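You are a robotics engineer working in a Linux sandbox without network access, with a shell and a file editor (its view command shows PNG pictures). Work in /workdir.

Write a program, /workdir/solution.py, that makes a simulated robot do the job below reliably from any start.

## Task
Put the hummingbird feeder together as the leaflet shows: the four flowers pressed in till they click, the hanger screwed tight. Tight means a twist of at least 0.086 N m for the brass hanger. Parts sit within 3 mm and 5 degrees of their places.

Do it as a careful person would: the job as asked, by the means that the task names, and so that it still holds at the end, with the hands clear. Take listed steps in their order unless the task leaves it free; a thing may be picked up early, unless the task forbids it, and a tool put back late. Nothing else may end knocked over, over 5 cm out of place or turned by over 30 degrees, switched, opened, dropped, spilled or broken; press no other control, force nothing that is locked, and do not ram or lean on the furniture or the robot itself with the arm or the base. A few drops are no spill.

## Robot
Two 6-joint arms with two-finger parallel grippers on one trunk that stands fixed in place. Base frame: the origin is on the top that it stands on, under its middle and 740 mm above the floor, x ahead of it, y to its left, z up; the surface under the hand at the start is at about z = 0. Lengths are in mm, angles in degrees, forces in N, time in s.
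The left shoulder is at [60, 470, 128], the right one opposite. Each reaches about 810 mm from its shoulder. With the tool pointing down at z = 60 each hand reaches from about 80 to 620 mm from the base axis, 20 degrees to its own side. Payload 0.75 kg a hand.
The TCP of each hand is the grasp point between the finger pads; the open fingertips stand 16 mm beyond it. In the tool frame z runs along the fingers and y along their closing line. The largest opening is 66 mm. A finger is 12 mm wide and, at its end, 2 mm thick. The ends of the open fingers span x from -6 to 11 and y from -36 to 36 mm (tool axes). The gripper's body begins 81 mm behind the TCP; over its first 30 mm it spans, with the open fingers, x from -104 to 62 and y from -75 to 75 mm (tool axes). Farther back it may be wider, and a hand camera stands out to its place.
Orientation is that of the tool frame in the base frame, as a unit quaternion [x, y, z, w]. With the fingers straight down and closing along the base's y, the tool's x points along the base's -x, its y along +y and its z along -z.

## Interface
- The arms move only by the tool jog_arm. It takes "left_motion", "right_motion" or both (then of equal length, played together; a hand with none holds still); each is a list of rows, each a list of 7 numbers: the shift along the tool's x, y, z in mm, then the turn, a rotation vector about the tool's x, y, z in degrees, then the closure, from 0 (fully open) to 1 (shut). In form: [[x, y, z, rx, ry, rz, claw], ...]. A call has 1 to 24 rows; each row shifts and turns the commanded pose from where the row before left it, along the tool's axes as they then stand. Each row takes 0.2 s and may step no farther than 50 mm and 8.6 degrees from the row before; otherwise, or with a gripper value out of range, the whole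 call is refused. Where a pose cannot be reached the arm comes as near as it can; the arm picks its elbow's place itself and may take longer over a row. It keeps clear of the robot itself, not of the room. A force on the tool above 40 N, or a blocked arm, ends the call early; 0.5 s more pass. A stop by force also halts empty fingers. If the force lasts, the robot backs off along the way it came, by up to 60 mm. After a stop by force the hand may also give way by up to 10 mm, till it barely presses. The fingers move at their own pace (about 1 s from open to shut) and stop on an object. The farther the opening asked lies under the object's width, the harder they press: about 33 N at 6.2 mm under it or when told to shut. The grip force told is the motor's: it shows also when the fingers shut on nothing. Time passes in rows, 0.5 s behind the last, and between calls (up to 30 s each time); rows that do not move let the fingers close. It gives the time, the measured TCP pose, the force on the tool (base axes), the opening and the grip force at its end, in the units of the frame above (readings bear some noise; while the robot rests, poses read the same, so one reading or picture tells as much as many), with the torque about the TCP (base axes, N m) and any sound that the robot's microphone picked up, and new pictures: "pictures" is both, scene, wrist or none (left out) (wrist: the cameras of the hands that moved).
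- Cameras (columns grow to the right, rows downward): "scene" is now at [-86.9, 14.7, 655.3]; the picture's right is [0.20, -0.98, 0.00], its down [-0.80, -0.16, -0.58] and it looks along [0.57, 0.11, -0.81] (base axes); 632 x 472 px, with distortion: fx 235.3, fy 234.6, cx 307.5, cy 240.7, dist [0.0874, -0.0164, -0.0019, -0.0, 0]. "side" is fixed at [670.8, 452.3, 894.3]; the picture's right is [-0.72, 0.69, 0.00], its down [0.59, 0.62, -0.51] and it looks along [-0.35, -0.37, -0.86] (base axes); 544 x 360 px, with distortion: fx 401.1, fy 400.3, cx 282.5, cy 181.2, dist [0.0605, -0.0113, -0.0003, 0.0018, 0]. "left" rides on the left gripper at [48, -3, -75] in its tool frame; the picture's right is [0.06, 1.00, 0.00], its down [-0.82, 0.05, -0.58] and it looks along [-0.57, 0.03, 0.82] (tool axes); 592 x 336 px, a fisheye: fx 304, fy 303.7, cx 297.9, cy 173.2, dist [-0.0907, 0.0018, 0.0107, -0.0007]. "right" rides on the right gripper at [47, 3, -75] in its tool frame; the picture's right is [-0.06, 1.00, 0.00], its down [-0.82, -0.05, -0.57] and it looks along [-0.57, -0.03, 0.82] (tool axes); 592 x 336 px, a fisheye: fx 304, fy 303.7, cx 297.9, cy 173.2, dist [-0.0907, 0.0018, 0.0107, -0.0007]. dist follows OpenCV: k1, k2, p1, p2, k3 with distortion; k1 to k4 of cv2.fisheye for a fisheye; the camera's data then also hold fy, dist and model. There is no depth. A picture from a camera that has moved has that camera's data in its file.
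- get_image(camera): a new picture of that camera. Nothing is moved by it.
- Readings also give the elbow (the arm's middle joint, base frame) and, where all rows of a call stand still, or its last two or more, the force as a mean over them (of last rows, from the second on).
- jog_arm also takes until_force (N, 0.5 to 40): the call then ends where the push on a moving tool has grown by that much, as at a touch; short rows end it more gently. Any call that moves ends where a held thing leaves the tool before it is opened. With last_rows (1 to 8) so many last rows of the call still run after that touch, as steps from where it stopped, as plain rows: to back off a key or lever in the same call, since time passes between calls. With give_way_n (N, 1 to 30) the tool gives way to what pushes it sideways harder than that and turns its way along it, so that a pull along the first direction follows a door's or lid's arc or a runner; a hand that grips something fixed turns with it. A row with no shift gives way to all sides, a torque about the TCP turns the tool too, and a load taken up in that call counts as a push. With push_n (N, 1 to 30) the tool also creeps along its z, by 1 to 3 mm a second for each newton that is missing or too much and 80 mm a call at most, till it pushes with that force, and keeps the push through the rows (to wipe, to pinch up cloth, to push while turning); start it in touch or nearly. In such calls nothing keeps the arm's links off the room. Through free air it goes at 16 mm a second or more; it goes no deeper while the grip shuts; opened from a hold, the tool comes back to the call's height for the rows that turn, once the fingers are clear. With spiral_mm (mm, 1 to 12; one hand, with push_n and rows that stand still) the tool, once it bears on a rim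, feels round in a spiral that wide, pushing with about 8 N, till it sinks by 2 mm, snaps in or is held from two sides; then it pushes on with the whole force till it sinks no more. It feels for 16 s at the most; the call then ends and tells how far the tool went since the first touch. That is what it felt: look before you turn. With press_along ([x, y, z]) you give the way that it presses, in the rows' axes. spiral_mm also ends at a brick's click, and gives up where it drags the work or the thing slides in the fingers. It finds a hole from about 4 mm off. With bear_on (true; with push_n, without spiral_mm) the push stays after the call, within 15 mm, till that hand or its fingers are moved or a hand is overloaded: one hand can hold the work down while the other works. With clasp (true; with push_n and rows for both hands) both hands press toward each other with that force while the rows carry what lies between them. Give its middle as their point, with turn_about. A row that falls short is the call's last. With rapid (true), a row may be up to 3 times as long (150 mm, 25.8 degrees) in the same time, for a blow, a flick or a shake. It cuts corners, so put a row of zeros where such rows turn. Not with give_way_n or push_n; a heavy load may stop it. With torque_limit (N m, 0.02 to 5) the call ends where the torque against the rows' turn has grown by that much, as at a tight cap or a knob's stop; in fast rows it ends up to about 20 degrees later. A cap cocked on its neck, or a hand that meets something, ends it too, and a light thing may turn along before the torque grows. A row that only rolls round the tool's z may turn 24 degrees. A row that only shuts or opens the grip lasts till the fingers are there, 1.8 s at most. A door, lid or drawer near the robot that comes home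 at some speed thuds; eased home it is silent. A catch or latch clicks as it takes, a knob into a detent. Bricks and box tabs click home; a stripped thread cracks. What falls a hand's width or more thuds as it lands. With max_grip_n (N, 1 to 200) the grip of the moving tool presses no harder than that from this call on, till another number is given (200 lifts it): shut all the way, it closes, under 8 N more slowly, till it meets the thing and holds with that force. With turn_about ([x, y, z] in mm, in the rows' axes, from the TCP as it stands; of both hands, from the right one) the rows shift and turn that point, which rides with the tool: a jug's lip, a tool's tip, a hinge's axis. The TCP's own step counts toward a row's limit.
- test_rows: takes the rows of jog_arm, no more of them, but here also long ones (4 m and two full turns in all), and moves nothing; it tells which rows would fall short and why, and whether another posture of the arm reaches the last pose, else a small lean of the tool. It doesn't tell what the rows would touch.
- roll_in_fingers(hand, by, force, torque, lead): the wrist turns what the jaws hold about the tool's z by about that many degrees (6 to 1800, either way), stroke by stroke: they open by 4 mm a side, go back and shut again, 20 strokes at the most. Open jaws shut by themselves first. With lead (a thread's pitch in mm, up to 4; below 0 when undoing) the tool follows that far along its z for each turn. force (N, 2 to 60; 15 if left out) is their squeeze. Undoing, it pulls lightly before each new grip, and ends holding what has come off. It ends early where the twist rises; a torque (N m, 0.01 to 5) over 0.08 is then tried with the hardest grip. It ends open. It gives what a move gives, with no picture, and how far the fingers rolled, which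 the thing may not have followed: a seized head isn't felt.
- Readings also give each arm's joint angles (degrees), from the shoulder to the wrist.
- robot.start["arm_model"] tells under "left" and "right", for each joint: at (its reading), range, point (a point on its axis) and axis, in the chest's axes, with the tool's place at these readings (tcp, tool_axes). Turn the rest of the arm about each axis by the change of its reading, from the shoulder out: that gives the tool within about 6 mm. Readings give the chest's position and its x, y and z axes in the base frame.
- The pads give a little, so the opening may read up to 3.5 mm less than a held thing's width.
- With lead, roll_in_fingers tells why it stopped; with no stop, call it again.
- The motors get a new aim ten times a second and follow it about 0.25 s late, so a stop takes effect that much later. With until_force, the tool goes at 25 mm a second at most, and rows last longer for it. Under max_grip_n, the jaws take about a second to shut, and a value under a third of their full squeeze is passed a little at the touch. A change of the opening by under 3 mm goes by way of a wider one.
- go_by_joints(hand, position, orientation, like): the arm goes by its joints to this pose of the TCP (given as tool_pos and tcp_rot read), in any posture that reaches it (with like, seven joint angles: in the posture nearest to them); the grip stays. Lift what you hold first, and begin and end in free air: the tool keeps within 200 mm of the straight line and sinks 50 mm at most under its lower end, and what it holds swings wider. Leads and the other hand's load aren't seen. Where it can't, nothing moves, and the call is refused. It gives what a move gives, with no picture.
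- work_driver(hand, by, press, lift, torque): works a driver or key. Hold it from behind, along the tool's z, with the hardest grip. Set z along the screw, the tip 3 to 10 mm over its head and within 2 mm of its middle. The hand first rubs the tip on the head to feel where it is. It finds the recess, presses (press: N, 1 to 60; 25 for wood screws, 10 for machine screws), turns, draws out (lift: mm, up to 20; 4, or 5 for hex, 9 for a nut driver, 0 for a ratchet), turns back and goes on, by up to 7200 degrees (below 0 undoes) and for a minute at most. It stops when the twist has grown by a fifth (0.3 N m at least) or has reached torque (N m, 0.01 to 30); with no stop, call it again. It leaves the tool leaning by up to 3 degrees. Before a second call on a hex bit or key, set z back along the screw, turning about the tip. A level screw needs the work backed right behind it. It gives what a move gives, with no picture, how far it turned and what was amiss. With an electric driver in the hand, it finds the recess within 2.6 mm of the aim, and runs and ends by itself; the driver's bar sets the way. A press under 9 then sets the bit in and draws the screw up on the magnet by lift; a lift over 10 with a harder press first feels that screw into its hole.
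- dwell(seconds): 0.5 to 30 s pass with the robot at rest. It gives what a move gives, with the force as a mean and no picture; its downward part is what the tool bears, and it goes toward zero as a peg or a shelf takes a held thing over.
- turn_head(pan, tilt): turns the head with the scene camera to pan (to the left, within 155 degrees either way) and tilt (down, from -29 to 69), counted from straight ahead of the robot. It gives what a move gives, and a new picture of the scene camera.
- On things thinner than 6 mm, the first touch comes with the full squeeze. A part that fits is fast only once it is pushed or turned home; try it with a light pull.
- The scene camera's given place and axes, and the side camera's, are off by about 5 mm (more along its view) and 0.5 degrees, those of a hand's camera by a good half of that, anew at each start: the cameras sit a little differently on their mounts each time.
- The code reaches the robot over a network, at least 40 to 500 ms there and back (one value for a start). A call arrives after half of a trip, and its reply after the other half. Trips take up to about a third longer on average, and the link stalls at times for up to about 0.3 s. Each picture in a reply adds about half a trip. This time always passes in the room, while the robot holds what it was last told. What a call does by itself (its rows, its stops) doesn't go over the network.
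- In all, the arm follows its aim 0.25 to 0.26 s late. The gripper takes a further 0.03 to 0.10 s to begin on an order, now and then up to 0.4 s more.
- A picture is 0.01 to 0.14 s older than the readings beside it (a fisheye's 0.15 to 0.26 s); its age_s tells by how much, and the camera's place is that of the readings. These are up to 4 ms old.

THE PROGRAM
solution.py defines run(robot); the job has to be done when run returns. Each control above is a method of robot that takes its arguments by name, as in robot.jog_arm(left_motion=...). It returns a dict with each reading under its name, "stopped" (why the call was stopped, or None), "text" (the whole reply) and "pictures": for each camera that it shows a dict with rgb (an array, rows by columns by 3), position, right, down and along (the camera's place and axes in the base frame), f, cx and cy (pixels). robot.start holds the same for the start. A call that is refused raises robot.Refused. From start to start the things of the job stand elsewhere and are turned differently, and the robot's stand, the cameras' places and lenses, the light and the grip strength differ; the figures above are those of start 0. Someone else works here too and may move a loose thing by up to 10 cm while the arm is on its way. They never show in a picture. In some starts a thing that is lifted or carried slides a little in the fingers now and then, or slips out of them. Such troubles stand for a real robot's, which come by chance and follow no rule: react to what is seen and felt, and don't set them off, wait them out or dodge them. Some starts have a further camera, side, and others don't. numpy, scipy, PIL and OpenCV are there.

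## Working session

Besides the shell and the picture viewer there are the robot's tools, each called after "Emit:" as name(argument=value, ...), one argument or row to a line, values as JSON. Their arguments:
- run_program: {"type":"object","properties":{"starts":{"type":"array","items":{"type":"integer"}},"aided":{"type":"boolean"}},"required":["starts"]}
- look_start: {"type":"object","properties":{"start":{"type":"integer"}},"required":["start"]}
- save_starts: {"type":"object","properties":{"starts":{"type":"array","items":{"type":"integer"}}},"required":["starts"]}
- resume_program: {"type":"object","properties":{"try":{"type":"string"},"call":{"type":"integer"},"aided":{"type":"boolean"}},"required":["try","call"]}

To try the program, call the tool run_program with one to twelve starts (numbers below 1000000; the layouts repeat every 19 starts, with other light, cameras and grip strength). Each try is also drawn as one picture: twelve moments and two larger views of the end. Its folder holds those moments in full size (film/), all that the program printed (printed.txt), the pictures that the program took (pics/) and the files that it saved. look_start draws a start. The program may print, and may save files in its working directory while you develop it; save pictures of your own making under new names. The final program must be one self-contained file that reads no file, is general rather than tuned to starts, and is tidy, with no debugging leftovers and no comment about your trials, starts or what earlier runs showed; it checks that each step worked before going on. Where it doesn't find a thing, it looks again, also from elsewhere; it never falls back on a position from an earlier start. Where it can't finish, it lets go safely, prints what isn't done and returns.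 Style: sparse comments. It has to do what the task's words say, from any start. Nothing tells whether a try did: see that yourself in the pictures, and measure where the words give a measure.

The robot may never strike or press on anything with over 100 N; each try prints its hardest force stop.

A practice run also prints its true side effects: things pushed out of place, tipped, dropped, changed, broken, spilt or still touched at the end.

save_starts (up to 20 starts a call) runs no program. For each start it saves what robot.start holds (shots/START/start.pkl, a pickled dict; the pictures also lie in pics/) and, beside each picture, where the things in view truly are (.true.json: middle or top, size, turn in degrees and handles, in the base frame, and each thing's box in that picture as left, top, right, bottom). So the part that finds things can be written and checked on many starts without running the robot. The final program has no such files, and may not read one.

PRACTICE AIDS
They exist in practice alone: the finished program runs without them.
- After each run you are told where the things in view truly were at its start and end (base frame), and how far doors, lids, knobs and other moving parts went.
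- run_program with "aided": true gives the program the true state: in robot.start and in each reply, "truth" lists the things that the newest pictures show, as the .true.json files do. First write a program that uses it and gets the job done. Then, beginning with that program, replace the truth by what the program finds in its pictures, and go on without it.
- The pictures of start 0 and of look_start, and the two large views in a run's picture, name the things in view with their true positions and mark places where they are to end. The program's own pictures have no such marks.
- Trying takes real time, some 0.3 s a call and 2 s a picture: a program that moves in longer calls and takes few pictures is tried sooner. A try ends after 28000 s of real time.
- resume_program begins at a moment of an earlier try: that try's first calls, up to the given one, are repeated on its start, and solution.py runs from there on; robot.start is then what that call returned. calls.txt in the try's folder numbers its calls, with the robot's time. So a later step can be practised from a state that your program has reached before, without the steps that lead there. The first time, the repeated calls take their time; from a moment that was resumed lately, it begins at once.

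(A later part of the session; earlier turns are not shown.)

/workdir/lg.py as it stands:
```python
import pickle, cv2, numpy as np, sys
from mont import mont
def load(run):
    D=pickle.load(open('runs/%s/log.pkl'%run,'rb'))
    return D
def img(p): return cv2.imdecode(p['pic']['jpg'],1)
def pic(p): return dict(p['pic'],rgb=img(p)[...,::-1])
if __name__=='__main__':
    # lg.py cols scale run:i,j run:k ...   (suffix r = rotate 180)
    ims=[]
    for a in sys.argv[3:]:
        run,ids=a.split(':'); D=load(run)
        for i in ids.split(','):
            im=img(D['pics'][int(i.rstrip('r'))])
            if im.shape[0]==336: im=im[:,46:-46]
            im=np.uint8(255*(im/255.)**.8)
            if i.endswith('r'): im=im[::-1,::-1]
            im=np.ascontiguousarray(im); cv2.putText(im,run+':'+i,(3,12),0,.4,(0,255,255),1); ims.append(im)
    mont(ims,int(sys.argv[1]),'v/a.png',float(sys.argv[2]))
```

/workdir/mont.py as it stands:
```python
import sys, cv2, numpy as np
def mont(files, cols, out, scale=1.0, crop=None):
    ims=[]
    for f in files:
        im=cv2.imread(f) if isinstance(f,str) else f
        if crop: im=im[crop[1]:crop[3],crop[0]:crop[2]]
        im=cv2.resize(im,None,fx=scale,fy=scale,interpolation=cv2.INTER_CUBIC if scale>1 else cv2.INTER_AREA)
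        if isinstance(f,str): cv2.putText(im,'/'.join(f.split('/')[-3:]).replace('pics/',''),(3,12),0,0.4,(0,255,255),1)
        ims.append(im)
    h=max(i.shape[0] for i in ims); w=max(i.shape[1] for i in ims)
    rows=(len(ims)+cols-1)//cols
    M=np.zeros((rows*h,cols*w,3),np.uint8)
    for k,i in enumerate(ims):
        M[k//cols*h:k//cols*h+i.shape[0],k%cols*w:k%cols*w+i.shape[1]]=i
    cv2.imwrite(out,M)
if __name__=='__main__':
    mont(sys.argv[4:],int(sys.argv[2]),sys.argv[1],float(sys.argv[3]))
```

```bash
cd /workdir && cat exp/logger.py show.py && grep -n "" runs/019_start3024/notes.txt | sed -n '1,400p' | grep -n -i -E "hanger|Setback|dip" | tail -120 | cut -c1-220
```

```text
import pickle, time, traceback
CLOCK_LIMIT = 1100


class Logged:
    def __init__(s, robot, out=None):
        s.robot, s.start, s.Refused, s.log, s.pics, s.arms, s.last = robot, robot.start, robot.Refused, [], [], [], robot.start
        s.out, s.depth, s.seen, s.keep = out or open('notes.txt', 'w'), 0, [], out is None

    def __getattr__(s, name):
        def call(**k):
            if s.last.get('clock', 0) > CLOCK_LIMIT: raise TimeoutError('clock')
            r = getattr(s.robot, name)(**k)
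            if 'left_tool_pos' in r:
                s.last = {a: b for a, b in r.items() if a not in ('pictures', 'text')}
                s.log.append(dict(call=name, args=k, r=s.last, aim={a.side: a.aim.copy() for a in s.arms}, play={a.side: a.play.copy() for a in s.arms}, trim={a.side: a.trim.copy() for a in s.arms}))
                extra = [l for l in r['text'].split('\n') if l and not l.startswith(('left_', 'right_', 'clock', 'chest', 'head pan', 'left joints allow', 'right joints allow', 'truth'))]
                if extra and name != 'turn_head': s.say('>>', ' | '.join(extra)[:400])
            else:
                s.log.append(dict(call=name, args=k))
            for h, p in (r.get('pictures') or {}).items():
                pic = {a: b for a, b in p.items() if a != 'rgb'}
                pic['jpg'] = cv2.imencode('.jpg', p['rgb'][..., ::-1], [cv2.IMWRITE_JPEG_QUALITY, 96, cv2.IMWRITE_JPEG_SAMPLING_FACTOR, 0x111111])[1]
                p['n'] = len(s.pics)
                s.pics.append(dict(h=h, pic=pic, truth=r.get('truth'), r=s.last, n=len(s.log), bias={a.side: a.bias.copy() for a in s.arms}, mount={a.side: a.mount.__dict__ for a in s.arms}, fits=[]))
            if r.get('truth'): s.seen = r['truth']
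            return r
        return call

    def say(s, *a):
        with np.printoptions(precision=1, suppress=True, linewidth=200):
            print('[%d %.0fs p%d]' % (len(s.log), s.last.get('clock', 0), len(s.pics) - 1) + ' ' * s.depth, *[text(x) for x in a], file=s.out, flush=True)

    def save(s, name='log.pkl'):
        pickle.dump(dict(log=s.log, pics=s.pics, start={a: b for a, b in s.start.items() if a != 'pictures'}), open(name, 'wb'))


def text(x):
    if isinstance(x, (float, np.floating)): return '%.2f' % x
    if isinstance(x, Arm): return x.side
    if isinstance(x, Kind): return x.name
    if isinstance(x, Thing): return x.kind.name.split()[-1] + text(x.pose)
    if isinstance(x, Pose): return '<%d poses>' % len(x) if x.p.ndim > 1 else '<%.1f %.1f %.1f y%.0f t%.1f>' % (*x.p, x.yaw, x.tilt)
    if isinstance(x, Fit): return 'fit%s %.2f/%d' % (text(x.pose), x.share, x.count)
    if isinstance(x, Grip): return 'grip%.0f' % x.height
    if isinstance(x, View): return 'p%s' % x.n
    if isinstance(x, (list, tuple)): return '(' + ' '.join(text(y) for y in x) + ')'
    if isinstance(x, np.ndarray) and x.size > 8: return '..'
    return str(x)


LOG = [None]


def trace(owner, name, before=True, after=None):
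    orig = owner[name] if isinstance(owner, dict) else getattr(owner, name)
    skip = 0 if isinstance(owner, dict) else 1 - (owner is Arm)
    def wrapper(*a, **k):
        L = LOG[0]
        if before: L.say(name, *a[skip:])
        L.depth += 1
        try:
            r = orig(*a, **k)
        except Setback as e:
            if not hasattr(e, 'told'): e.told = L.say('SETBACK', str(e))
            raise
        finally:
            L.depth -= 1
        if after: L.say(name, '->', *after(r, *a))
        return r
    if isinstance(owner, dict): owner[name] = wrapper
    else: setattr(owner, name, wrapper)


def note_fit(view, kind, found):
    if view.n is not None: LOG[0].pics[view.n]['fits'].append((kind.name.split()[-1] if found.shape is not COVER_ON_BASIN else 'feeder', found.pose.__dict__, view.pose.__dict__, found.share, found.count))
    return view, kind, found


def true(thing):
    near = [t for t in LOG[0].seen if thing.kind.name.split()[-1] == t['name'].split()[-1]]
    if not near: return ''
    t = min(near, key=lambda t: norm(np.array(t['centre']) - thing.pose(thing.kind.shape.middle)))
    return 'true', np.array(t['centre']), t['yaw'], t['tilt'], t['foot_top_z'], 'err', thing.pose(thing.kind.shape.middle) - t['centre']


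_view_init = View.__init__
def view_init(s, picture):
    _view_init(s, picture); s.n = picture.get('n')
View.__init__ = view_init
for _n in 'advance reach_for close_on lift set_down let_go recover put_aside lower_and_let_go mount enter line_up accept make_fast screw stroke'.split():
    if hasattr(Job, _n): trace(Job, _n)
_attempt = Job.attempt
def attempt(s, action, *a):
    def wrapped(*a):
        try: action(*a)
        except (ValueError, cv2.error):
            LOG[0].say('SETBACK BUG', traceback.format_exc()); raise
    return _attempt(s, wrapped, *a)
Job.attempt = attempt
trace(Job, 'follow_feeder', False, lambda r, s, arm, hanger: (hanger, true(hanger)))
trace(Job, 'check_hold', False, lambda r, s, arm, view: (*note_fit(view, arm.held.kind, r), 'in hand', arm.in_hand, 'w', arm.width))
trace(Job, 'measure', False, lambda r, s, arm, thing: (thing, s.room.base, 'rel', s.room.base.pose.inv() * thing.pose, true(thing), true(s.room.base)))
trace(Planner, 'plan', False, lambda r, s, thing, *a: (r[0], thing.kind.holds[r[1]], *r[2:]))
trace(Planner, 'basin_spot', False, lambda r, *a: r)
for _n in 'survey inspect forget calibrate'.split(): trace(Finder, _n)
trace(Finder, 'register', False, lambda r, s, thing, sights: (thing, true(thing), *([a.bias for a in s.room.arms] if thing.kind in (BASIN, COVER) else [])))
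trace(Calibration, 'solve', False, lambda r, s: (r,))
trace(Room, 'find_board', False, lambda r, s, view: ('board', s.board))
trace(Room, 'travel', False, lambda r, s, arm, goal: (arm, goal, 'err', goal.error_to(arm.pose) * [1, 1, 1, 57.3, 57.3, 57.3], arm.q))
trace(Arm, 'line', False, lambda r, s, goal, *a: (s, goal, 'err', goal.error_to(s.pose) * [1, 1, 1, 57.3, 57.3, 57.3], 'F', np.array(LOG[0].last[s.side + '_wrist_force'])))
trace(Arm, 'nudge', False, lambda r, s, point, shift: (s, shift, s.pose(s.in_hand.p) - point - shift))
trace(Arm, 'dip', False, lambda r, s, point, depth: (s, depth, s.pose(s.in_hand.p) - point, 'F', np.array(LOG[0].last[s.side + '_wrist_force'])))
trace(Arm, 'press', False, lambda r, s, force: (s, force, s.pose, 'F', np.array(LOG[0].last[s.side + '_wrist_force']), s.clicks))
trace(Arm, 'open', False, lambda r, s, width: (s, width, s.width))
trace(Arm, 'find_fingers', False, lambda r, s: (s, s.mount.p - s.told_mount.p))
trace(globals(), 'locate', False, lambda r, view, thing, *a: note_fit(view, thing.kind, r))
trace(globals(), 'recognise', False, lambda r, view, kinds, point, *a: (point, note_fit(view, *r) if r else None))
_send = Arm.send
def send(s, aims, wait=2):
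    _send(s, aims, wait)
    if s.grip is HANGER.grips[0] and not s.held and s.opening == 0 and len(aims): LOG[0].say('tw', s.q[5], s.twist, s.pose.p, 'F', np.array(LOG[0].last[s.side + '_wrist_force']), s.width)
Arm.send = send


def run(robot, out=None):
    robot = LOG[0] = Logged(robot, out)
    job = Job(robot)
    robot.arms = job.arms
    try:
        job.run()
    except Exception:
        robot.say(traceback.format_exc())
        print(traceback.format_exc()[-200:])
    if out is None: robot.save()
    return job
# dev: show.py <dir> <pic numbers or a-b> : logged pictures with their fits
from dev import *
d=sys.argv[1]; L=pickle.load(open(d+'/log.pkl','rb')); ims=[]; zoom='z' in sys.argv
for a in sys.argv[2:]:
    if a=='z': continue
    for n in (range(int(a.split('-')[0]),int(a.split('-')[1])+1) if '-' in a else [int(a)]):
        e=L['pics'][n]; v=View(pic(e)); im=np.uint8(255*(v.rgb[...,::-1]/255)**.8); im=cv2.resize(im,None,fx=2,fy=2,interpolation=cv2.INTER_CUBIC)
        for name,P,V,share,count in e['fits']:
            v.pose=Pose(**V); P=Pose(**P); S=KINDS[name].shape
            if zoom: z=draw(v,S,P,330); cv2.putText(z,'%d %s %.2f/%d'%(n,name,share,count),(3,14),0,.5,(255,255,255),1); ims.append(z); continue
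            X,D,off=match_edges(v,S,P,2)
            for p,o in zip(v.project(P(X)),off): cv2.circle(im,tuple(np.int32((p*2+.5)*16)),18,(0,255,0) if abs(o)<1 else (255,0,255),-1,cv2.LINE_AA,4)
        if not zoom:
            im=cv2.resize(im,(660,int(660*im.shape[0]/im.shape[1])),interpolation=cv2.INTER_AREA); cv2.putText(im,'%d %s'%(n,e['h']),(3,16),0,.6,(255,255,255),2); ims.append(im)
H=max(i.shape[0] for i in ims); ims=[np.pad(i,((0,H-i.shape[0]),(0,0),(0,0))) for i in ims]; c=min(len(ims),6 if zoom else 3 if len(ims)>4 else 2); ims+=[ims[0]*0]*(-len(ims)%c)
cv2.imwrite('v/s.png',np.vstack([np.hstack(ims[i:i+c]) for i in range(0,len(ims),c)]))
44:44:[28 42s p12]   inspect [246.  24.  12.] (flower hanger)
50:50:[30 44s p13]   inspect [ 171. -225.   12.] (flower hanger)
54:54:[32 48s p14]   inspect [ 501. -141.   12.] (flower hanger)
56:56:[34 52s p15]    recognise -> [ 498. -126.   12.] (p15 hanger fit<491.8 -130.5 16.4 y49 t0.4> 0.91/69)
57:57:[34 52s p15]    register -> hanger<491.8 -130.5 16.4 y49 t0.4> (true [ 492. -130.   58.] -130.00 0 (16.00 99.00) err [-0.3 -0.2 -1.1])
58:58:[34 52s p15]   inspect [480. -60.  12.] (flower hanger)
142:142:[83 125s p35]    dip -> left 9.86 [ -0.6   2.1 -10.8] F [-4.6 12.7 -3.1]
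203:203:[121 180s p50]    dip -> right 12.07 [-0.1 -0.3 -9.7] F [-1.1 -0.9  1.7]
259:259:[154 230s p63]    dip -> right 8.71 [-1.4 -3.  -8.9] F [-1.9 -3.4 -0.5]
353:353:[207 305s p85]    dip -> right 12.11 [-0.3 -1.5 -8.8] F [ 0.1 -1.2  1.6]
```

```bash
cd /workdir && grep -n "advance hanger" runs/019_start3024/notes.txt; awk '/advance hanger/{f=1} f' runs/019_start3024/notes.txt | head -110 | cut -c1-230
```

```text
487:[284 417s p117] advance hanger
704:[420 554s p182] advance hanger
[284 417s p117] advance hanger
[284 417s p117]  survey hanger
[285 421s p117]   travel -> right <299.9 -469.9 228.1 y180 t180.0> err [-1.1  0.2  2.2  0.  -0.2  0.2] [  0.5 -22.7 112.6  -0.9  89.5   1.8]
[286 426s p117]   travel -> left <299.9 470.1 228.1 y180 t180.0> err [-2.4 -1.1 -0.5 -0.   0.  -0.2] [ -0.6 -23.  113.3   1.1  89.7   0.9]
[287 427s p118]  basin_spot -> [220.   0.   0.] 0.00 0.00
[287 427s p118]  plan -> 1 (grip66 0) <221.5 -27.9 70.3 y0 t0.0> <221.5 -27.9 132.3 y-105 t180.0> True
[287 427s p118]  reach_for right hanger<491.8 -130.5 16.4 y49 t0.4> grip66 <491.6 -130.0 78.4 y-131 t180.0>
[288 431s p118]   travel -> right <491.6 -130.0 138.4 y-131 t180.0> err [-2.8  2.5 -2.6 -0.1  0.2  0.2] [39.  44.2 39.7 -0.9 95.8 -8.7]
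[289 431s p119]   locate -> p119 hanger fit<494.0 -128.5 0.0 y52 t0.4> 0.61/33
[289 431s p119]   locate -> p119 hanger fit<491.1 -130.3 16.0 y49 t0.4> 0.98/58
[290 433s p119]   line -> right <490.9 -129.9 100.0 y-131 t180.0> err [ 0.6 -0.9 -0.2  0.   0.2 -0.2] F [10.1  7.9  1.2]
[291 433s p120]   locate -> p120 hanger fit<494.4 -127.5 0.0 y52 t0.4> 0.61/44
[291 433s p120]   locate -> p120 hanger fit<491.3 -130.1 16.0 y49 t0.4> 0.99/81
[292 435s p120]   line -> right <491.1 -129.7 78.0 y-131 t180.0> err [-0.4 -0.6 -1.5 -0.  -0.  -0. ] F [-1.4 -1.1  1.7]
[293 435s p121]   locate -> p121 hanger fit<495.4 -126.8 0.0 y53 t0.4> 0.45/41
[293 435s p121]   locate -> p121 hanger fit<491.5 -129.9 16.0 y50 t0.4> 0.84/87
[294 437s p121]   line -> right <491.3 -129.4 78.0 y-130 t180.0> err [ 0.8  0.6 -0.7 -0.1 -0.1 -0.3] F [-4.3 -4.4 -0.8]
[294 437s p121]  close_on right hanger<491.5 -129.9 16.0 y50 t0.4>
[295 438s p121]   open -> right 0 4.60
[295 438s p121]  lift right
[296 440s p121]   line -> right <491.6 -129.0 97.7 y-130 t179.8> err [-0.6  1.2  0.1  0.  -0.1  0.1] F [-0.1  0.1 -3.8]
[297 440s p122]  check_hold -> p122 hanger fit<490.8 -128.4 36.1 y50 t0.2> 0.86/36 in hand <0.7 -0.1 61.7 y180 t179.9> w 4.60
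[297 440s p122]  plan -> 1 (grip66 0) <221.5 -27.9 70.3 y0 t0.0> <221.5 -27.9 132.3 y-105 t180.0> True
[297 440s p122]  mount right <221.5 -27.9 70.3 y0 t0.0> <221.5 -27.9 132.3 y-105 t180.0>
[298 444s p122]   travel -> right <221.5 -27.3 157.2 y-105 t179.9> err [-2.1  1.5 -5.1 -0.7  0.4  0.2] [70.6 23.9 71.5 -0.8 84.9 -3.1]
[299 449s p122]   travel -> left <265.2 156.3 135.0 y78 t135.0> err [ 0.4  0.9 -0.3  0.1 -0.1 -0.1] [-37.   -4.4 125.9 -53.6  51.4  99.4]
[299 449s p122]   enter right <-0.0 0.0 57.9 y-60 t0.0>
[299 449s p122]    line_up right <-0.0 0.0 57.9 y-60 t0.0>
[301 449s p124]      check_hold -> p123 hanger fit<218.7 -28.0 90.1 y75 t1.0> 0.53/21 in hand <0.9 -0.0 61.7 y180 t179.9> w 4.60
[301 449s p124]      locate -> p123 cover fit<220.5 -27.5 20.4 y58 t1.3> 0.98/322
[301 449s p124]      locate -> p124 cover fit<221.6 -29.0 20.0 y60 t0.1> 0.95/252
[301 449s p124]      locate -> p124 hanger fit<218.5 -34.3 91.0 y78 t1.0> 0.96/88
[301 449s p124]     measure -> hanger<218.7 -30.7 90.8 y75 t1.0> cover<220.8 -27.6 19.6 y60 t0.0> rel <-3.8 0.3 71.2 y15 t1.0> (true [220. -28. 133.] -105.00 1 (91.00 175.00) err [-1.  -2.1 -1.7]) (true [221. -27.  34.] -30.00 0 (
[302 451s p124]     line -> right <221.1 -23.7 143.6 y-105 t179.9> err [ 0.5 -0.9  1.6  0.1  0.1 -0. ] F [-0.3  1.3  1.6]
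[304 451s p126]      check_hold -> p125 hanger fit<219.7 -30.6 84.1 y75 t0.1> 0.49/21 in hand <3.5 -0.7 61.1 y180 t179.9> w 4.60
[304 451s p126]      locate -> p125 cover fit<220.5 -27.0 20.2 y60 t1.0> 0.97/320
[304 451s p126]      locate -> p126 cover fit<221.5 -29.3 20.2 y60 t0.2> 0.94/250
[304 451s p126]      locate -> p126 hanger fit<220.8 -33.0 84.4 y77 t0.1> 0.95/75
[304 451s p126]     measure -> hanger<220.2 -32.3 83.8 y75 t0.1> cover<220.8 -27.4 19.6 y60 t0.0> rel <-4.5 -1.9 64.2 y15 t0.1> (true [223. -26. 126.] -105.00 0 (85.00 168.00) err [-2.7 -6.3 -1.7]) (true [221. -27.  34.] -30.00 0 
[306 454s p126]     nudge -> right [0.8 5.4 0. ] [-0.2  0.1 -1.7]
[308 454s p128]      check_hold -> p127 hanger fit<219.4 -27.6 82.0 y75 t1.2> 0.24/8 in hand <7.9 -0.7 61.4 y180 t179.9> w 4.60
[308 454s p128]      locate -> p127 cover fit<220.4 -27.2 20.5 y59 t1.1> 1.00/330
[308 454s p128]      locate -> p128 cover fit<221.4 -29.1 20.1 y65 t0.1> 0.95/252
[308 454s p128]      locate -> p128 hanger fit<221.3 -27.2 82.5 y77 t1.2> 0.93/79
[308 454s p128]     measure -> hanger<220.6 -26.7 82.0 y75 t1.2> cover<220.7 -27.9 19.6 y60 t0.0> rel <1.0 0.7 62.4 y15 t1.2> (true [223. -21. 125.] -105.00 2 (82.00 167.00) err [-2.3 -6.5 -2.5]) (true [221. -27.  34.] -30.00 0 (2
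[311 459s p128]     nudge -> right [ 0.2 -0.8  0. ] [ 0.8  0.2 -0.9]
[312 460s p128]    dip -> right 10.12 [ 0.   1.3 -4. ] F [-0.1  0.1  8.9]
[314 460s p130]     check_hold -> p129 hanger fit<220.2 -27.7 77.2 y75 t0.9> 0.21/7 in hand <7.9 -0.6 61.4 y180 t179.9> w 4.60
[314 460s p130]     locate -> p129 cover fit<220.7 -27.0 20.2 y61 t1.3> 0.99/330
[314 460s p130]     locate -> p130 cover fit<221.8 -29.2 20.3 y63 t0.2> 0.95/251
[314 460s p130]     locate -> p130 hanger fit<223.1 -23.3 77.9 y77 t0.9> 0.87/76
[314 460s p130]    measure -> hanger<221.7 -25.8 76.8 y75 t0.9> cover<221.0 -27.8 19.6 y60 t0.0> rel <2.0 0.3 57.2 y15 t0.9> (true [224. -21. 120.] -105.00 1 (78.00 162.00) err [-2.2 -5.5 -2.8]) (true [221. -27.  34.] -30.00 0 (20
[315 462s p130]    line_up right <-0.0 0.0 57.9 y-60 t0.0>
[317 462s p132]      check_hold -> p131 hanger fit<221.8 -26.9 81.1 y75 t1.2> 0.00/0 in hand <7.7 -0.5 61.8 y180 t179.9> w 4.60
[317 462s p132]      locate -> p131 cover fit<220.4 -27.2 20.3 y59 t1.3> 0.99/328
[317 462s p132]      locate -> p132 cover fit<221.8 -29.1 20.0 y64 t0.1> 0.95/253
[317 462s p132]      locate -> p132 hanger fit<222.4 -29.9 81.8 y78 t1.2> 0.98/83
[317 462s p132]     measure -> hanger<222.0 -27.0 81.5 y75 t1.2> cover<220.8 -27.9 19.6 y60 t0.0> rel <1.3 -0.6 61.9 y15 t1.2> (true [224. -22. 124.] -105.00 2 (82.00 167.00) err [-2.  -5.9 -2. ]) (true [221. -27.  34.] -30.00 0 (
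[320 467s p132]     nudge -> right [-1.  -0.4  0. ] [-0.7 -0.1  1.5]
[321 469s p132]    dip -> right 12.07 [ 1.2  0.9 -5.8] F [-3.1 -4.7  5.6]
[323 469s p134]     check_hold -> p133 hanger fit<220.0 -27.8 77.2 y75 t1.2> 0.19/8 in hand <7.8 -0.7 61.4 y180 t179.9> w 4.60
[323 469s p134]     locate -> p133 cover fit<220.1 -27.0 20.2 y63 t1.2> 0.98/328
[323 469s p134]     locate -> p134 cover fit<221.9 -29.0 20.3 y62 t0.2> 0.94/250
[323 469s p134]     locate -> p134 hanger fit<223.2 -24.2 78.0 y78 t1.2> 0.95/83
[323 469s p134]    measure -> hanger<221.5 -26.5 76.9 y75 t1.2> cover<220.7 -27.8 19.6 y60 t0.0> rel <1.5 -0.1 57.3 y15 t1.2> (true [224. -21. 120.] -105.00 2 (78.00 162.00) err [-2.  -6.2 -2.6]) (true [221. -27.  34.] -30.00 0 (2
[324 471s p134]    line_up right <0.1 -0.7 57.9 y-60 t0.0>
[326 471s p136]      check_hold -> p135 hanger fit<222.3 -24.2 83.9 y75 t1.9> 0.39/15 in hand <7.6 -0.8 61.7 y180 t179.9> w 4.60
[326 471s p136]      locate -> p135 cover fit<220.4 -26.8 20.4 y60 t1.2> 0.98/324
[326 471s p136]      locate -> p136 cover fit<222.0 -29.0 20.3 y64 t0.2> 0.95/250
[326 471s p136]      locate -> p136 hanger fit<224.0 -25.9 85.3 y77 t1.9> 0.87/65
[326 471s p136]     measure -> hanger<222.9 -25.9 84.5 y75 t1.9> cover<220.9 -27.6 19.6 y60 t0.0> rel <2.5 -0.9 64.9 y15 t1.9> (true [225. -22. 127.] -105.00 2 (85.00 169.00) err [-1.8 -5.3 -2.1]) (true [221. -27.  34.] -30.00 0 (
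[329 475s p136]     nudge -> right [-1.2 -1.4  0. ] [0.6 0.1 0.5]
[331 475s p138]      check_hold -> p137 hanger fit<221.6 -25.8 85.0 y75 t1.7> 0.41/16 in hand <7.6 -0.8 61.1 y180 t179.9> w 4.60
[331 475s p138]      locate -> p137 cover fit<220.4 -26.9 20.2 y58 t1.4> 0.98/323
[331 475s p138]      locate -> p138 cover fit<221.5 -28.9 20.3 y61 t0.1> 0.95/251
[331 475s p138]      locate -> p138 hanger fit<222.9 -28.1 85.8 y77 t1.7> 0.95/70
[331 475s p138]     measure -> hanger<222.1 -28.0 85.0 y75 t1.7> cover<220.7 -27.5 19.6 y60 t0.0> rel <0.2 -1.5 65.4 y15 t1.7> (true [225. -23. 128.] -105.00 2 (85.00 170.00) err [-2.6 -6.2 -2.5]) (true [221. -27.  34.] -30.00 0 (
[334 480s p138]     nudge -> right [-0.5  0.9  0. ] [ 0.3 -0.1  0.1]
[335 482s p138]    dip -> right 14.09 [-0.9 -1.7 -7.5] F [-2.8 -7.6  8. ]
[337 482s p140]     check_hold -> p139 hanger fit<221.1 -29.3 77.5 y75 t1.4> 0.27/15 in hand <8.5 -0.8 61.0 y180 t179.9> w 4.60
[337 482s p140]     locate -> p139 cover fit<220.3 -27.2 20.2 y65 t1.3> 0.98/326
[337 482s p140]     locate -> p140 cover fit<221.6 -29.4 20.4 y60 t0.2> 0.95/250
[337 482s p140]     locate -> p140 hanger fit<222.7 -24.9 78.2 y76 t1.4> 0.89/66
[337 482s p140]    measure -> hanger<221.0 -28.7 76.9 y75 t1.4> cover<220.8 -28.1 19.6 y60 t0.0> rel <-0.4 -0.5 57.3 y15 t1.4> (true [224. -22. 120.] -105.00 2 (78.00 162.00) err [-2.2 -7.2 -2.6]) (true [221. -27.  34.] -30.00 0 (
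[338 484s p140]    line_up right <0.5 0.7 57.9 y-60 t0.0>
[340 484s p142]      check_hold -> p141 hanger fit<220.7 -25.9 86.2 y75 t2.0> 0.42/16 in hand <8.2 -0.7 61.7 y180 t179.9> w 4.60
[340 484s p142]      locate -> p141 cover fit<220.4 -27.1 20.3 y60 t1.1> 0.98/325
[340 484s p142]      locate -> p142 cover fit<221.6 -29.3 20.4 y60 t0.1> 0.95/253
[340 484s p142]      locate -> p142 hanger fit<221.8 -30.1 87.3 y76 t2.0> 0.88/63
[340 484s p142]     measure -> hanger<221.2 -28.4 86.6 y75 t2.0> cover<220.8 -27.8 19.6 y60 t0.0> rel <-0.2 -0.7 67.0 y15 t2.0> (true [224. -23. 129.] -105.00 2 (87.00 172.00) err [-2.2 -6.7 -2. ]) (true [221. -27.  34.] -30.00 0 
[341 486s p142]     line -> right <222.0 -18.0 143.8 y-105 t179.9> err [-1.2  1.6  0.5  0.2 -0.1  0.1] F [-2.2 -7.6 -2.5]
[343 486s p144]      check_hold -> p143 hanger fit<218.9 -22.7 83.0 y75 t0.2> 0.43/16 in hand <8.8 -0.9 61.3 y180 t179.9> w 4.60
[343 486s p144]      locate -> p143 cover fit<220.1 -26.7 20.3 y56 t1.6> 0.98/328
[343 486s p144]      locate -> p144 cover fit<221.7 -29.4 20.4 y63 t0.2> 0.95/253
[343 486s p144]      locate -> p144 hanger fit<220.0 -26.7 83.4 y77 t0.2> 0.90/79
[343 486s p144]     measure -> hanger<219.3 -25.4 82.7 y75 t0.2> cover<220.7 -27.7 19.6 y60 t0.0> rel <1.3 2.4 63.1 y15 t0.2> (true [222. -18. 126.] -105.00 0 (84.00 167.00) err [-2.8 -7.5 -2.8]) (true [221. -27.  34.] -30.00 0 (2
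[346 490s p144]     nudge -> right [ 1.2 -1.1  0. ] [ 1.  -0.2  0.1]
[348 490s p146]      check_hold -> p145 hanger fit<221.2 -23.7 82.8 y75 t0.5> 0.45/17 in hand <9.3 -0.8 61.6 y180 t179.9> w 4.60
[348 490s p146]      locate -> p145 cover fit<220.2 -26.6 20.1 y59 t1.6> 0.98/323
[348 490s p146]      locate -> p146 cover fit<221.5 -29.2 20.1 y61 t0.1> 0.94/249
[348 490s p146]      locate -> p146 hanger fit<222.2 -27.5 83.3 y77 t0.5> 0.95/82
[348 490s p146]     measure -> hanger<221.5 -26.5 82.8 y75 t0.5> cover<220.6 -27.8 19.6 y60 t0.0> rel <1.5 -0.1 63.2 y15 t0.5> (true [224. -19. 126.] -105.00 0 (84.00 167.00) err [-2.9 -7.5 -2.7]) (true [221. -27.  34.] -30.00 0 (
[351 495s p146]     nudge -> right [-1. -0.  0.] [-0.2 -0.1  0.5]
[352 496s p146]    dip -> right 12.29 [ 1.8  1.2 -6.1] F [-1.7 -6.2  1.7]
[354 496s p148]     check_hold -> p147 hanger fit<222.5 -24.6 77.1 y75 t0.8> 0.25/12 in hand <9.2 -0.7 61.5 y180 t179.9> w 4.60
[354 496s p148]     locate -> p147 cover fit<220.5 -26.9 20.3 y60 t1.3> 0.99/328
[354 496s p148]     locate -> p148 cover fit<221.6 -29.2 20.1 y60 t0.1> 0.94/248
[354 496s p148]     locate -> p148 hanger fit<223.5 -22.2 77.4 y78 t0.8> 0.85/78
[354 496s p148]    measure -> hanger<221.9 -25.1 76.4 y75 t0.8> cover<220.9 -27.8 19.6 y60 t0.0> rel <2.9 0.4 56.8 y16 t0.8> (true [224. -17. 120.] -105.00 1 (78.00 162.00) err [-2.3 -7.6 -3.1]) (true [221. -27.  34.] -30.00 0 (20
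[355 498s p148]    line_up right <-1.0 -0.2 57.9 y-60 t0.0>
```

```bash
cd /workdir && python show.py runs/019_start3024 120-128
```

```text
(no output)
```

View /workdir/v/s.png

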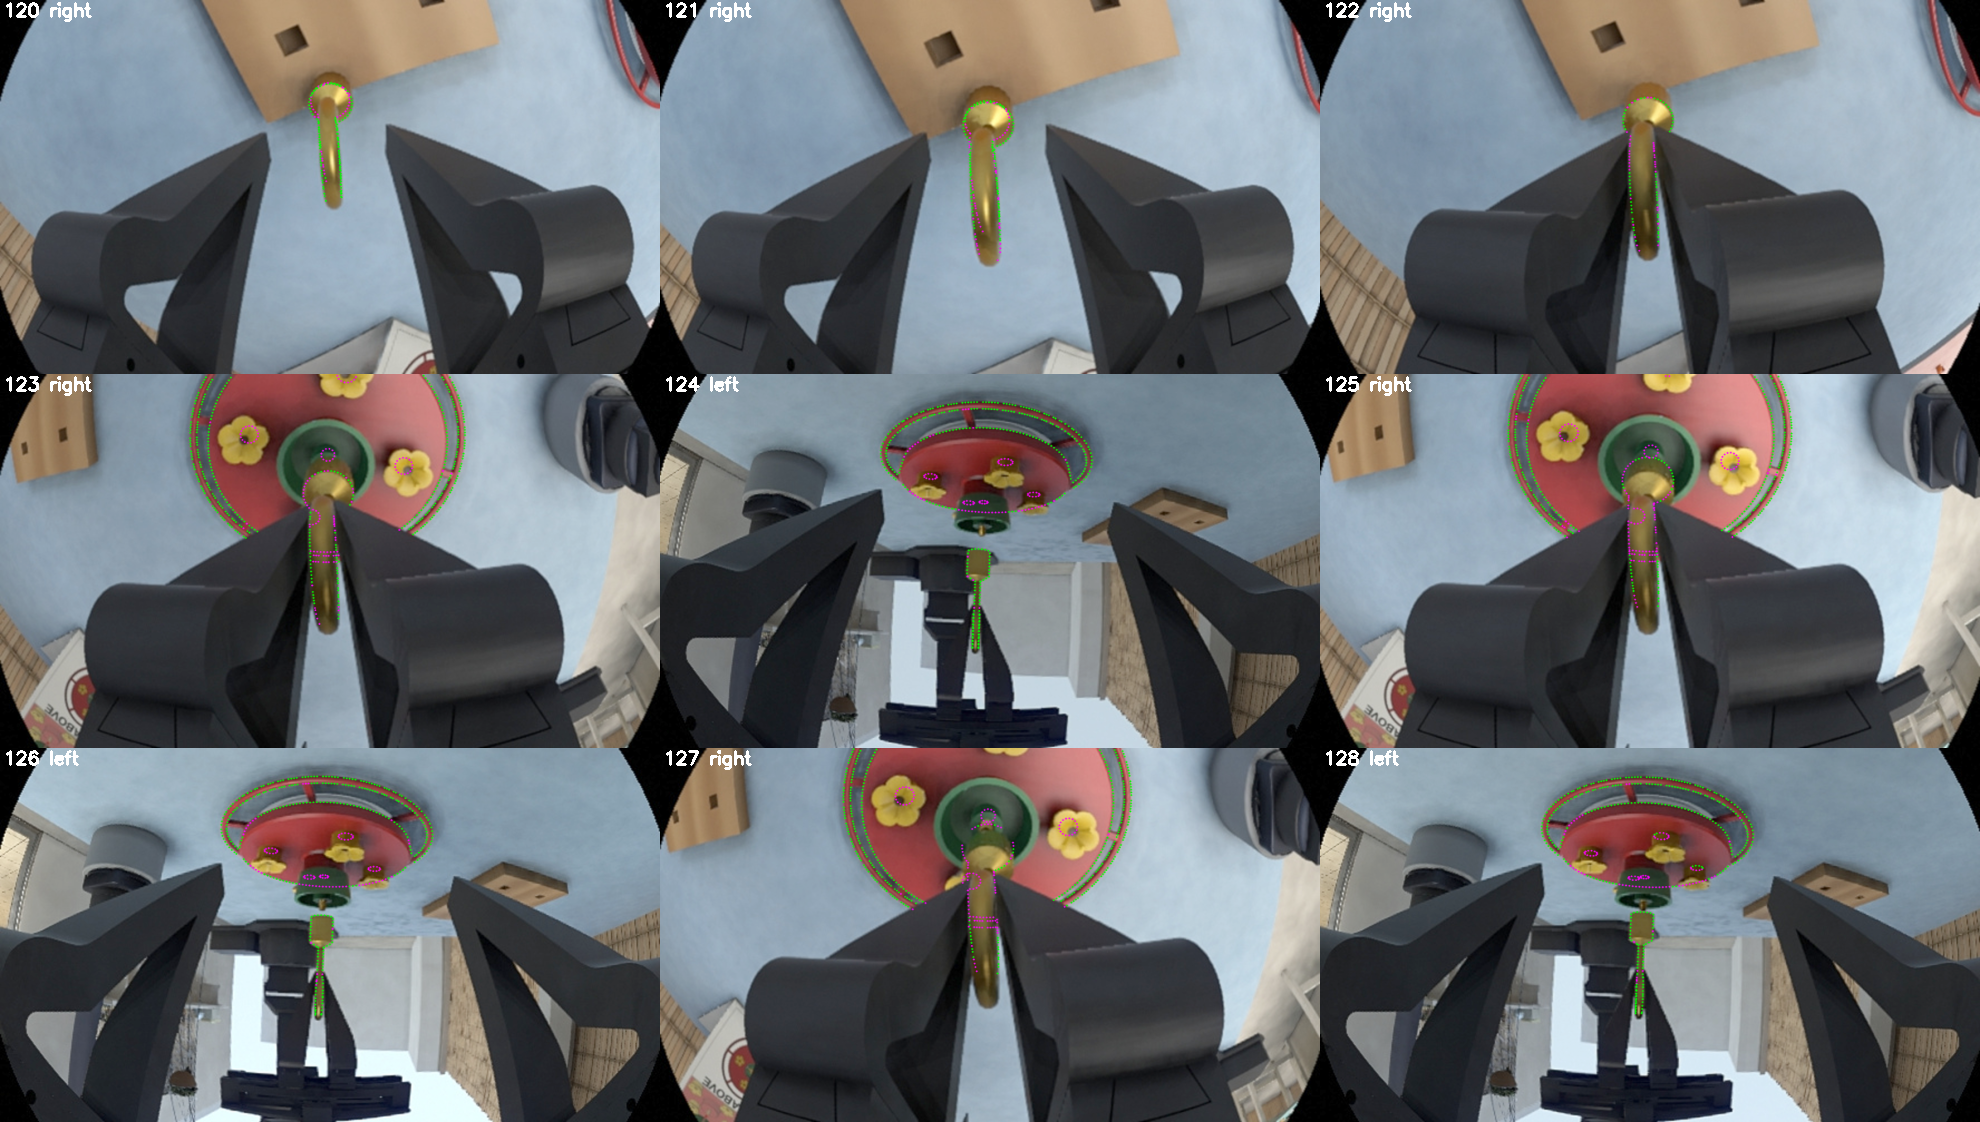

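```bash
cd /workdir && cat dev.py t32.py sub.py; ls -la runs/01[579]*/log.pkl | awk '{print $5, $9}' | head -50
```

```text
import glob,pickle,json,sys,time
exec(compile(''.join(open(f).read() for f in sorted(glob.glob('/workdir/src/[a-z]_*.py'))),'/workdir/v/all.py','exec'))
open('/workdir/v/all.py','w').write(''.join(open(f).read() for f in sorted(glob.glob('/workdir/src/[a-z]_*.py'))))
np.set_printoptions(precision=2,suppress=True,linewidth=200)
from lg import load,img,pic
from mont import mont
KINDS={k.name.split()[-1]:k for k in (BASIN,)+STEPS}
KINDS['feeder']=copy.copy(COVER); KINDS['feeder'].shape=COVER_ON_BASIN
def ev(a,b): return a.error_to(b)*[1,1,1,57.3,57.3,57.3]
def draw(v,shape,pose,size=300,box=None):
    X,D,off=(np.concatenate(x) for x in zip(*[match_edges(v,q,pose,2) for q in (shape,shape.inset) if q]))
    uv=v.project(pose(shape.points)); lo=np.maximum(uv.min(0)-8,0); hi=np.minimum(uv.max(0)+8,v.rgb.shape[1::-1]); c=(lo+hi)/2; w=max(20,(hi-lo).max())
    if box: c,w=np.array(box[:2]),box[2]
    s=size/w; M=np.array([[s,0,size/2-s*c[0]],[0,s,size/2-s*c[1]]])
    im=cv2.warpAffine(np.uint8(255*(np.clip(v.rgb[...,::-1],0,255)/255)**.8),M,(size,size),flags=cv2.INTER_CUBIC)
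    for p,o in zip(v.project(pose(X)),off):
        cv2.circle(im,tuple(np.int32((M@np.r_[p,1])*16)),14,(0,255,0) if abs(o)<1 else (255,0,255),-1,cv2.LINE_AA,4)
    return im
def read_pose(r,h): return Pose(r[h+'_tool_pos'],Rotation.from_quat(r[h+'_tcp_rot']).as_matrix())
def logged_view(L,n):
    """view with the pose from the readings, the hand's pose, fingers masked"""
    e=L['pics'][n]; h=e['h']; ch=L.setdefault('ch'+h,None) or Chain(L['start']['arm_model'][h],np.array(L['start']['chest position'])); L['ch'+h]=ch
    v=View(pic(e)); hand=ch.pose(ch.joints(read_pose(e['r'],h))+e['bias'][h]); v.pose=hand*Pose(**e['mount'][h])
    return v.without([(fingers(e['r'][h+'_grip_width']),hand)]),hand
def truth_of(e,name,near=None):
    t=[t for t in e['truth'] or [] if t['name'].endswith(name)]
    return min(t,key=lambda t:0 if near is None else norm(np.array(t['centre'])-near)) if t else None
# dev: per run and kind: dips needed, and relative measuring errors
import re,sys,glob,numpy as np
np.set_printoptions(precision=1,suppress=True,linewidth=200)
for d in sorted(glob.glob('runs/%s_start*'%sys.argv[1])):
    out=[];cur=None
    for l in open(d+'/notes.txt'):
        if ' enter ' in l: cur=dict(e=[],dips=0,kind='');out.append(cur)
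        if cur is None: continue
        if 'dip ->' in l: cur['dips']+=1
        if 'measure ->' in l:
            e=[np.array(x.split(),float) for x in re.findall(r'err \[([^]]*)\]',l)]
            cur['kind']=re.search(r'measure -> (\w+)',l)[1]
            if len(e)==2: cur['e'].append(np.hypot(*(e[0]-e[1])[:2]))
        if ' let_go' in l or ' screw ' in l: cur=None
    print(d[-3:],' '.join('%s:%d/%d(%.1f,%.1f)'%(c['kind'][:2],c['dips'],len(c['e']),np.median(c['e'] or [0]),max(c['e'] or [0])) if c['kind']!='flower' else 'f:%d/%d'%(c['dips'],len(c['e'])) for c in out))
def sub(f,a,b,n=1):
    f=f if '/' in f or '.' in f else [g for g in __import__('glob').glob('/workdir/src/%s_*.py'%f)][0]
    s=open(f).read(); assert s.count(a)>=1,(f,a); assert n==0 or s.count(a)==n,(f,a,s.count(a)); open(f,'w').write(s.replace(a,b))
def between(f,a,b,new):
    f=[g for g in __import__('glob').glob('/workdir/src/%s_*.py'%f)][0]
    s=open(f).read(); assert s.count(a)==1,(f,a,s.count(a)); i=s.index(a); j=s.index(b,i+1) if b else len(s); open(f,'w').write(s[:i]+new+s[j:])
11117399 runs/015_start100/log.pkl
9545355 runs/015_start102/log.pkl
11047476 runs/015_start104/log.pkl
11848367 runs/015_start105/log.pkl
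10955599 runs/015_start107/log.pkl
11773826 runs/015_start108/log.pkl
11128734 runs/015_start110/log.pkl
11664413 runs/015_start111/log.pkl
10427653 runs/015_start113/log.pkl
11590117 runs/015_start114/log.pkl
10687371 runs/015_start135/log.pkl
17999350 runs/015_start137/log.pkl
12681028 runs/017_start191/log.pkl
12695879 runs/017_start192/log.pkl
13449766 runs/017_start193/log.pkl
10121274 runs/017_start194/log.pkl
11271693 runs/017_start196/log.pkl
11063379 runs/017_start198/log.pkl
13525605 runs/017_start200/log.pkl
12127163 runs/017_start201/log.pkl
11337599 runs/017_start203/log.pkl
10961963 runs/017_start204/log.pkl
13128230 runs/017_start206/log.pkl
10771613 runs/017_start207/log.pkl
10967906 runs/019_start3014/log.pkl
14376209 runs/019_start3015/log.pkl
10590355 runs/019_start3016/log.pkl
13472434 runs/019_start3017/log.pkl
11521725 runs/019_start3018/log.pkl
14230210 runs/019_start3019/log.pkl
10966256 runs/019_start3020/log.pkl
11619110 runs/019_start3021/log.pkl
11380523 runs/019_start3022/log.pkl
13445431 runs/019_start3023/log.pkl
17283738 runs/019_start3024/log.pkl
11270196 runs/019_start3025/log.pkl
```

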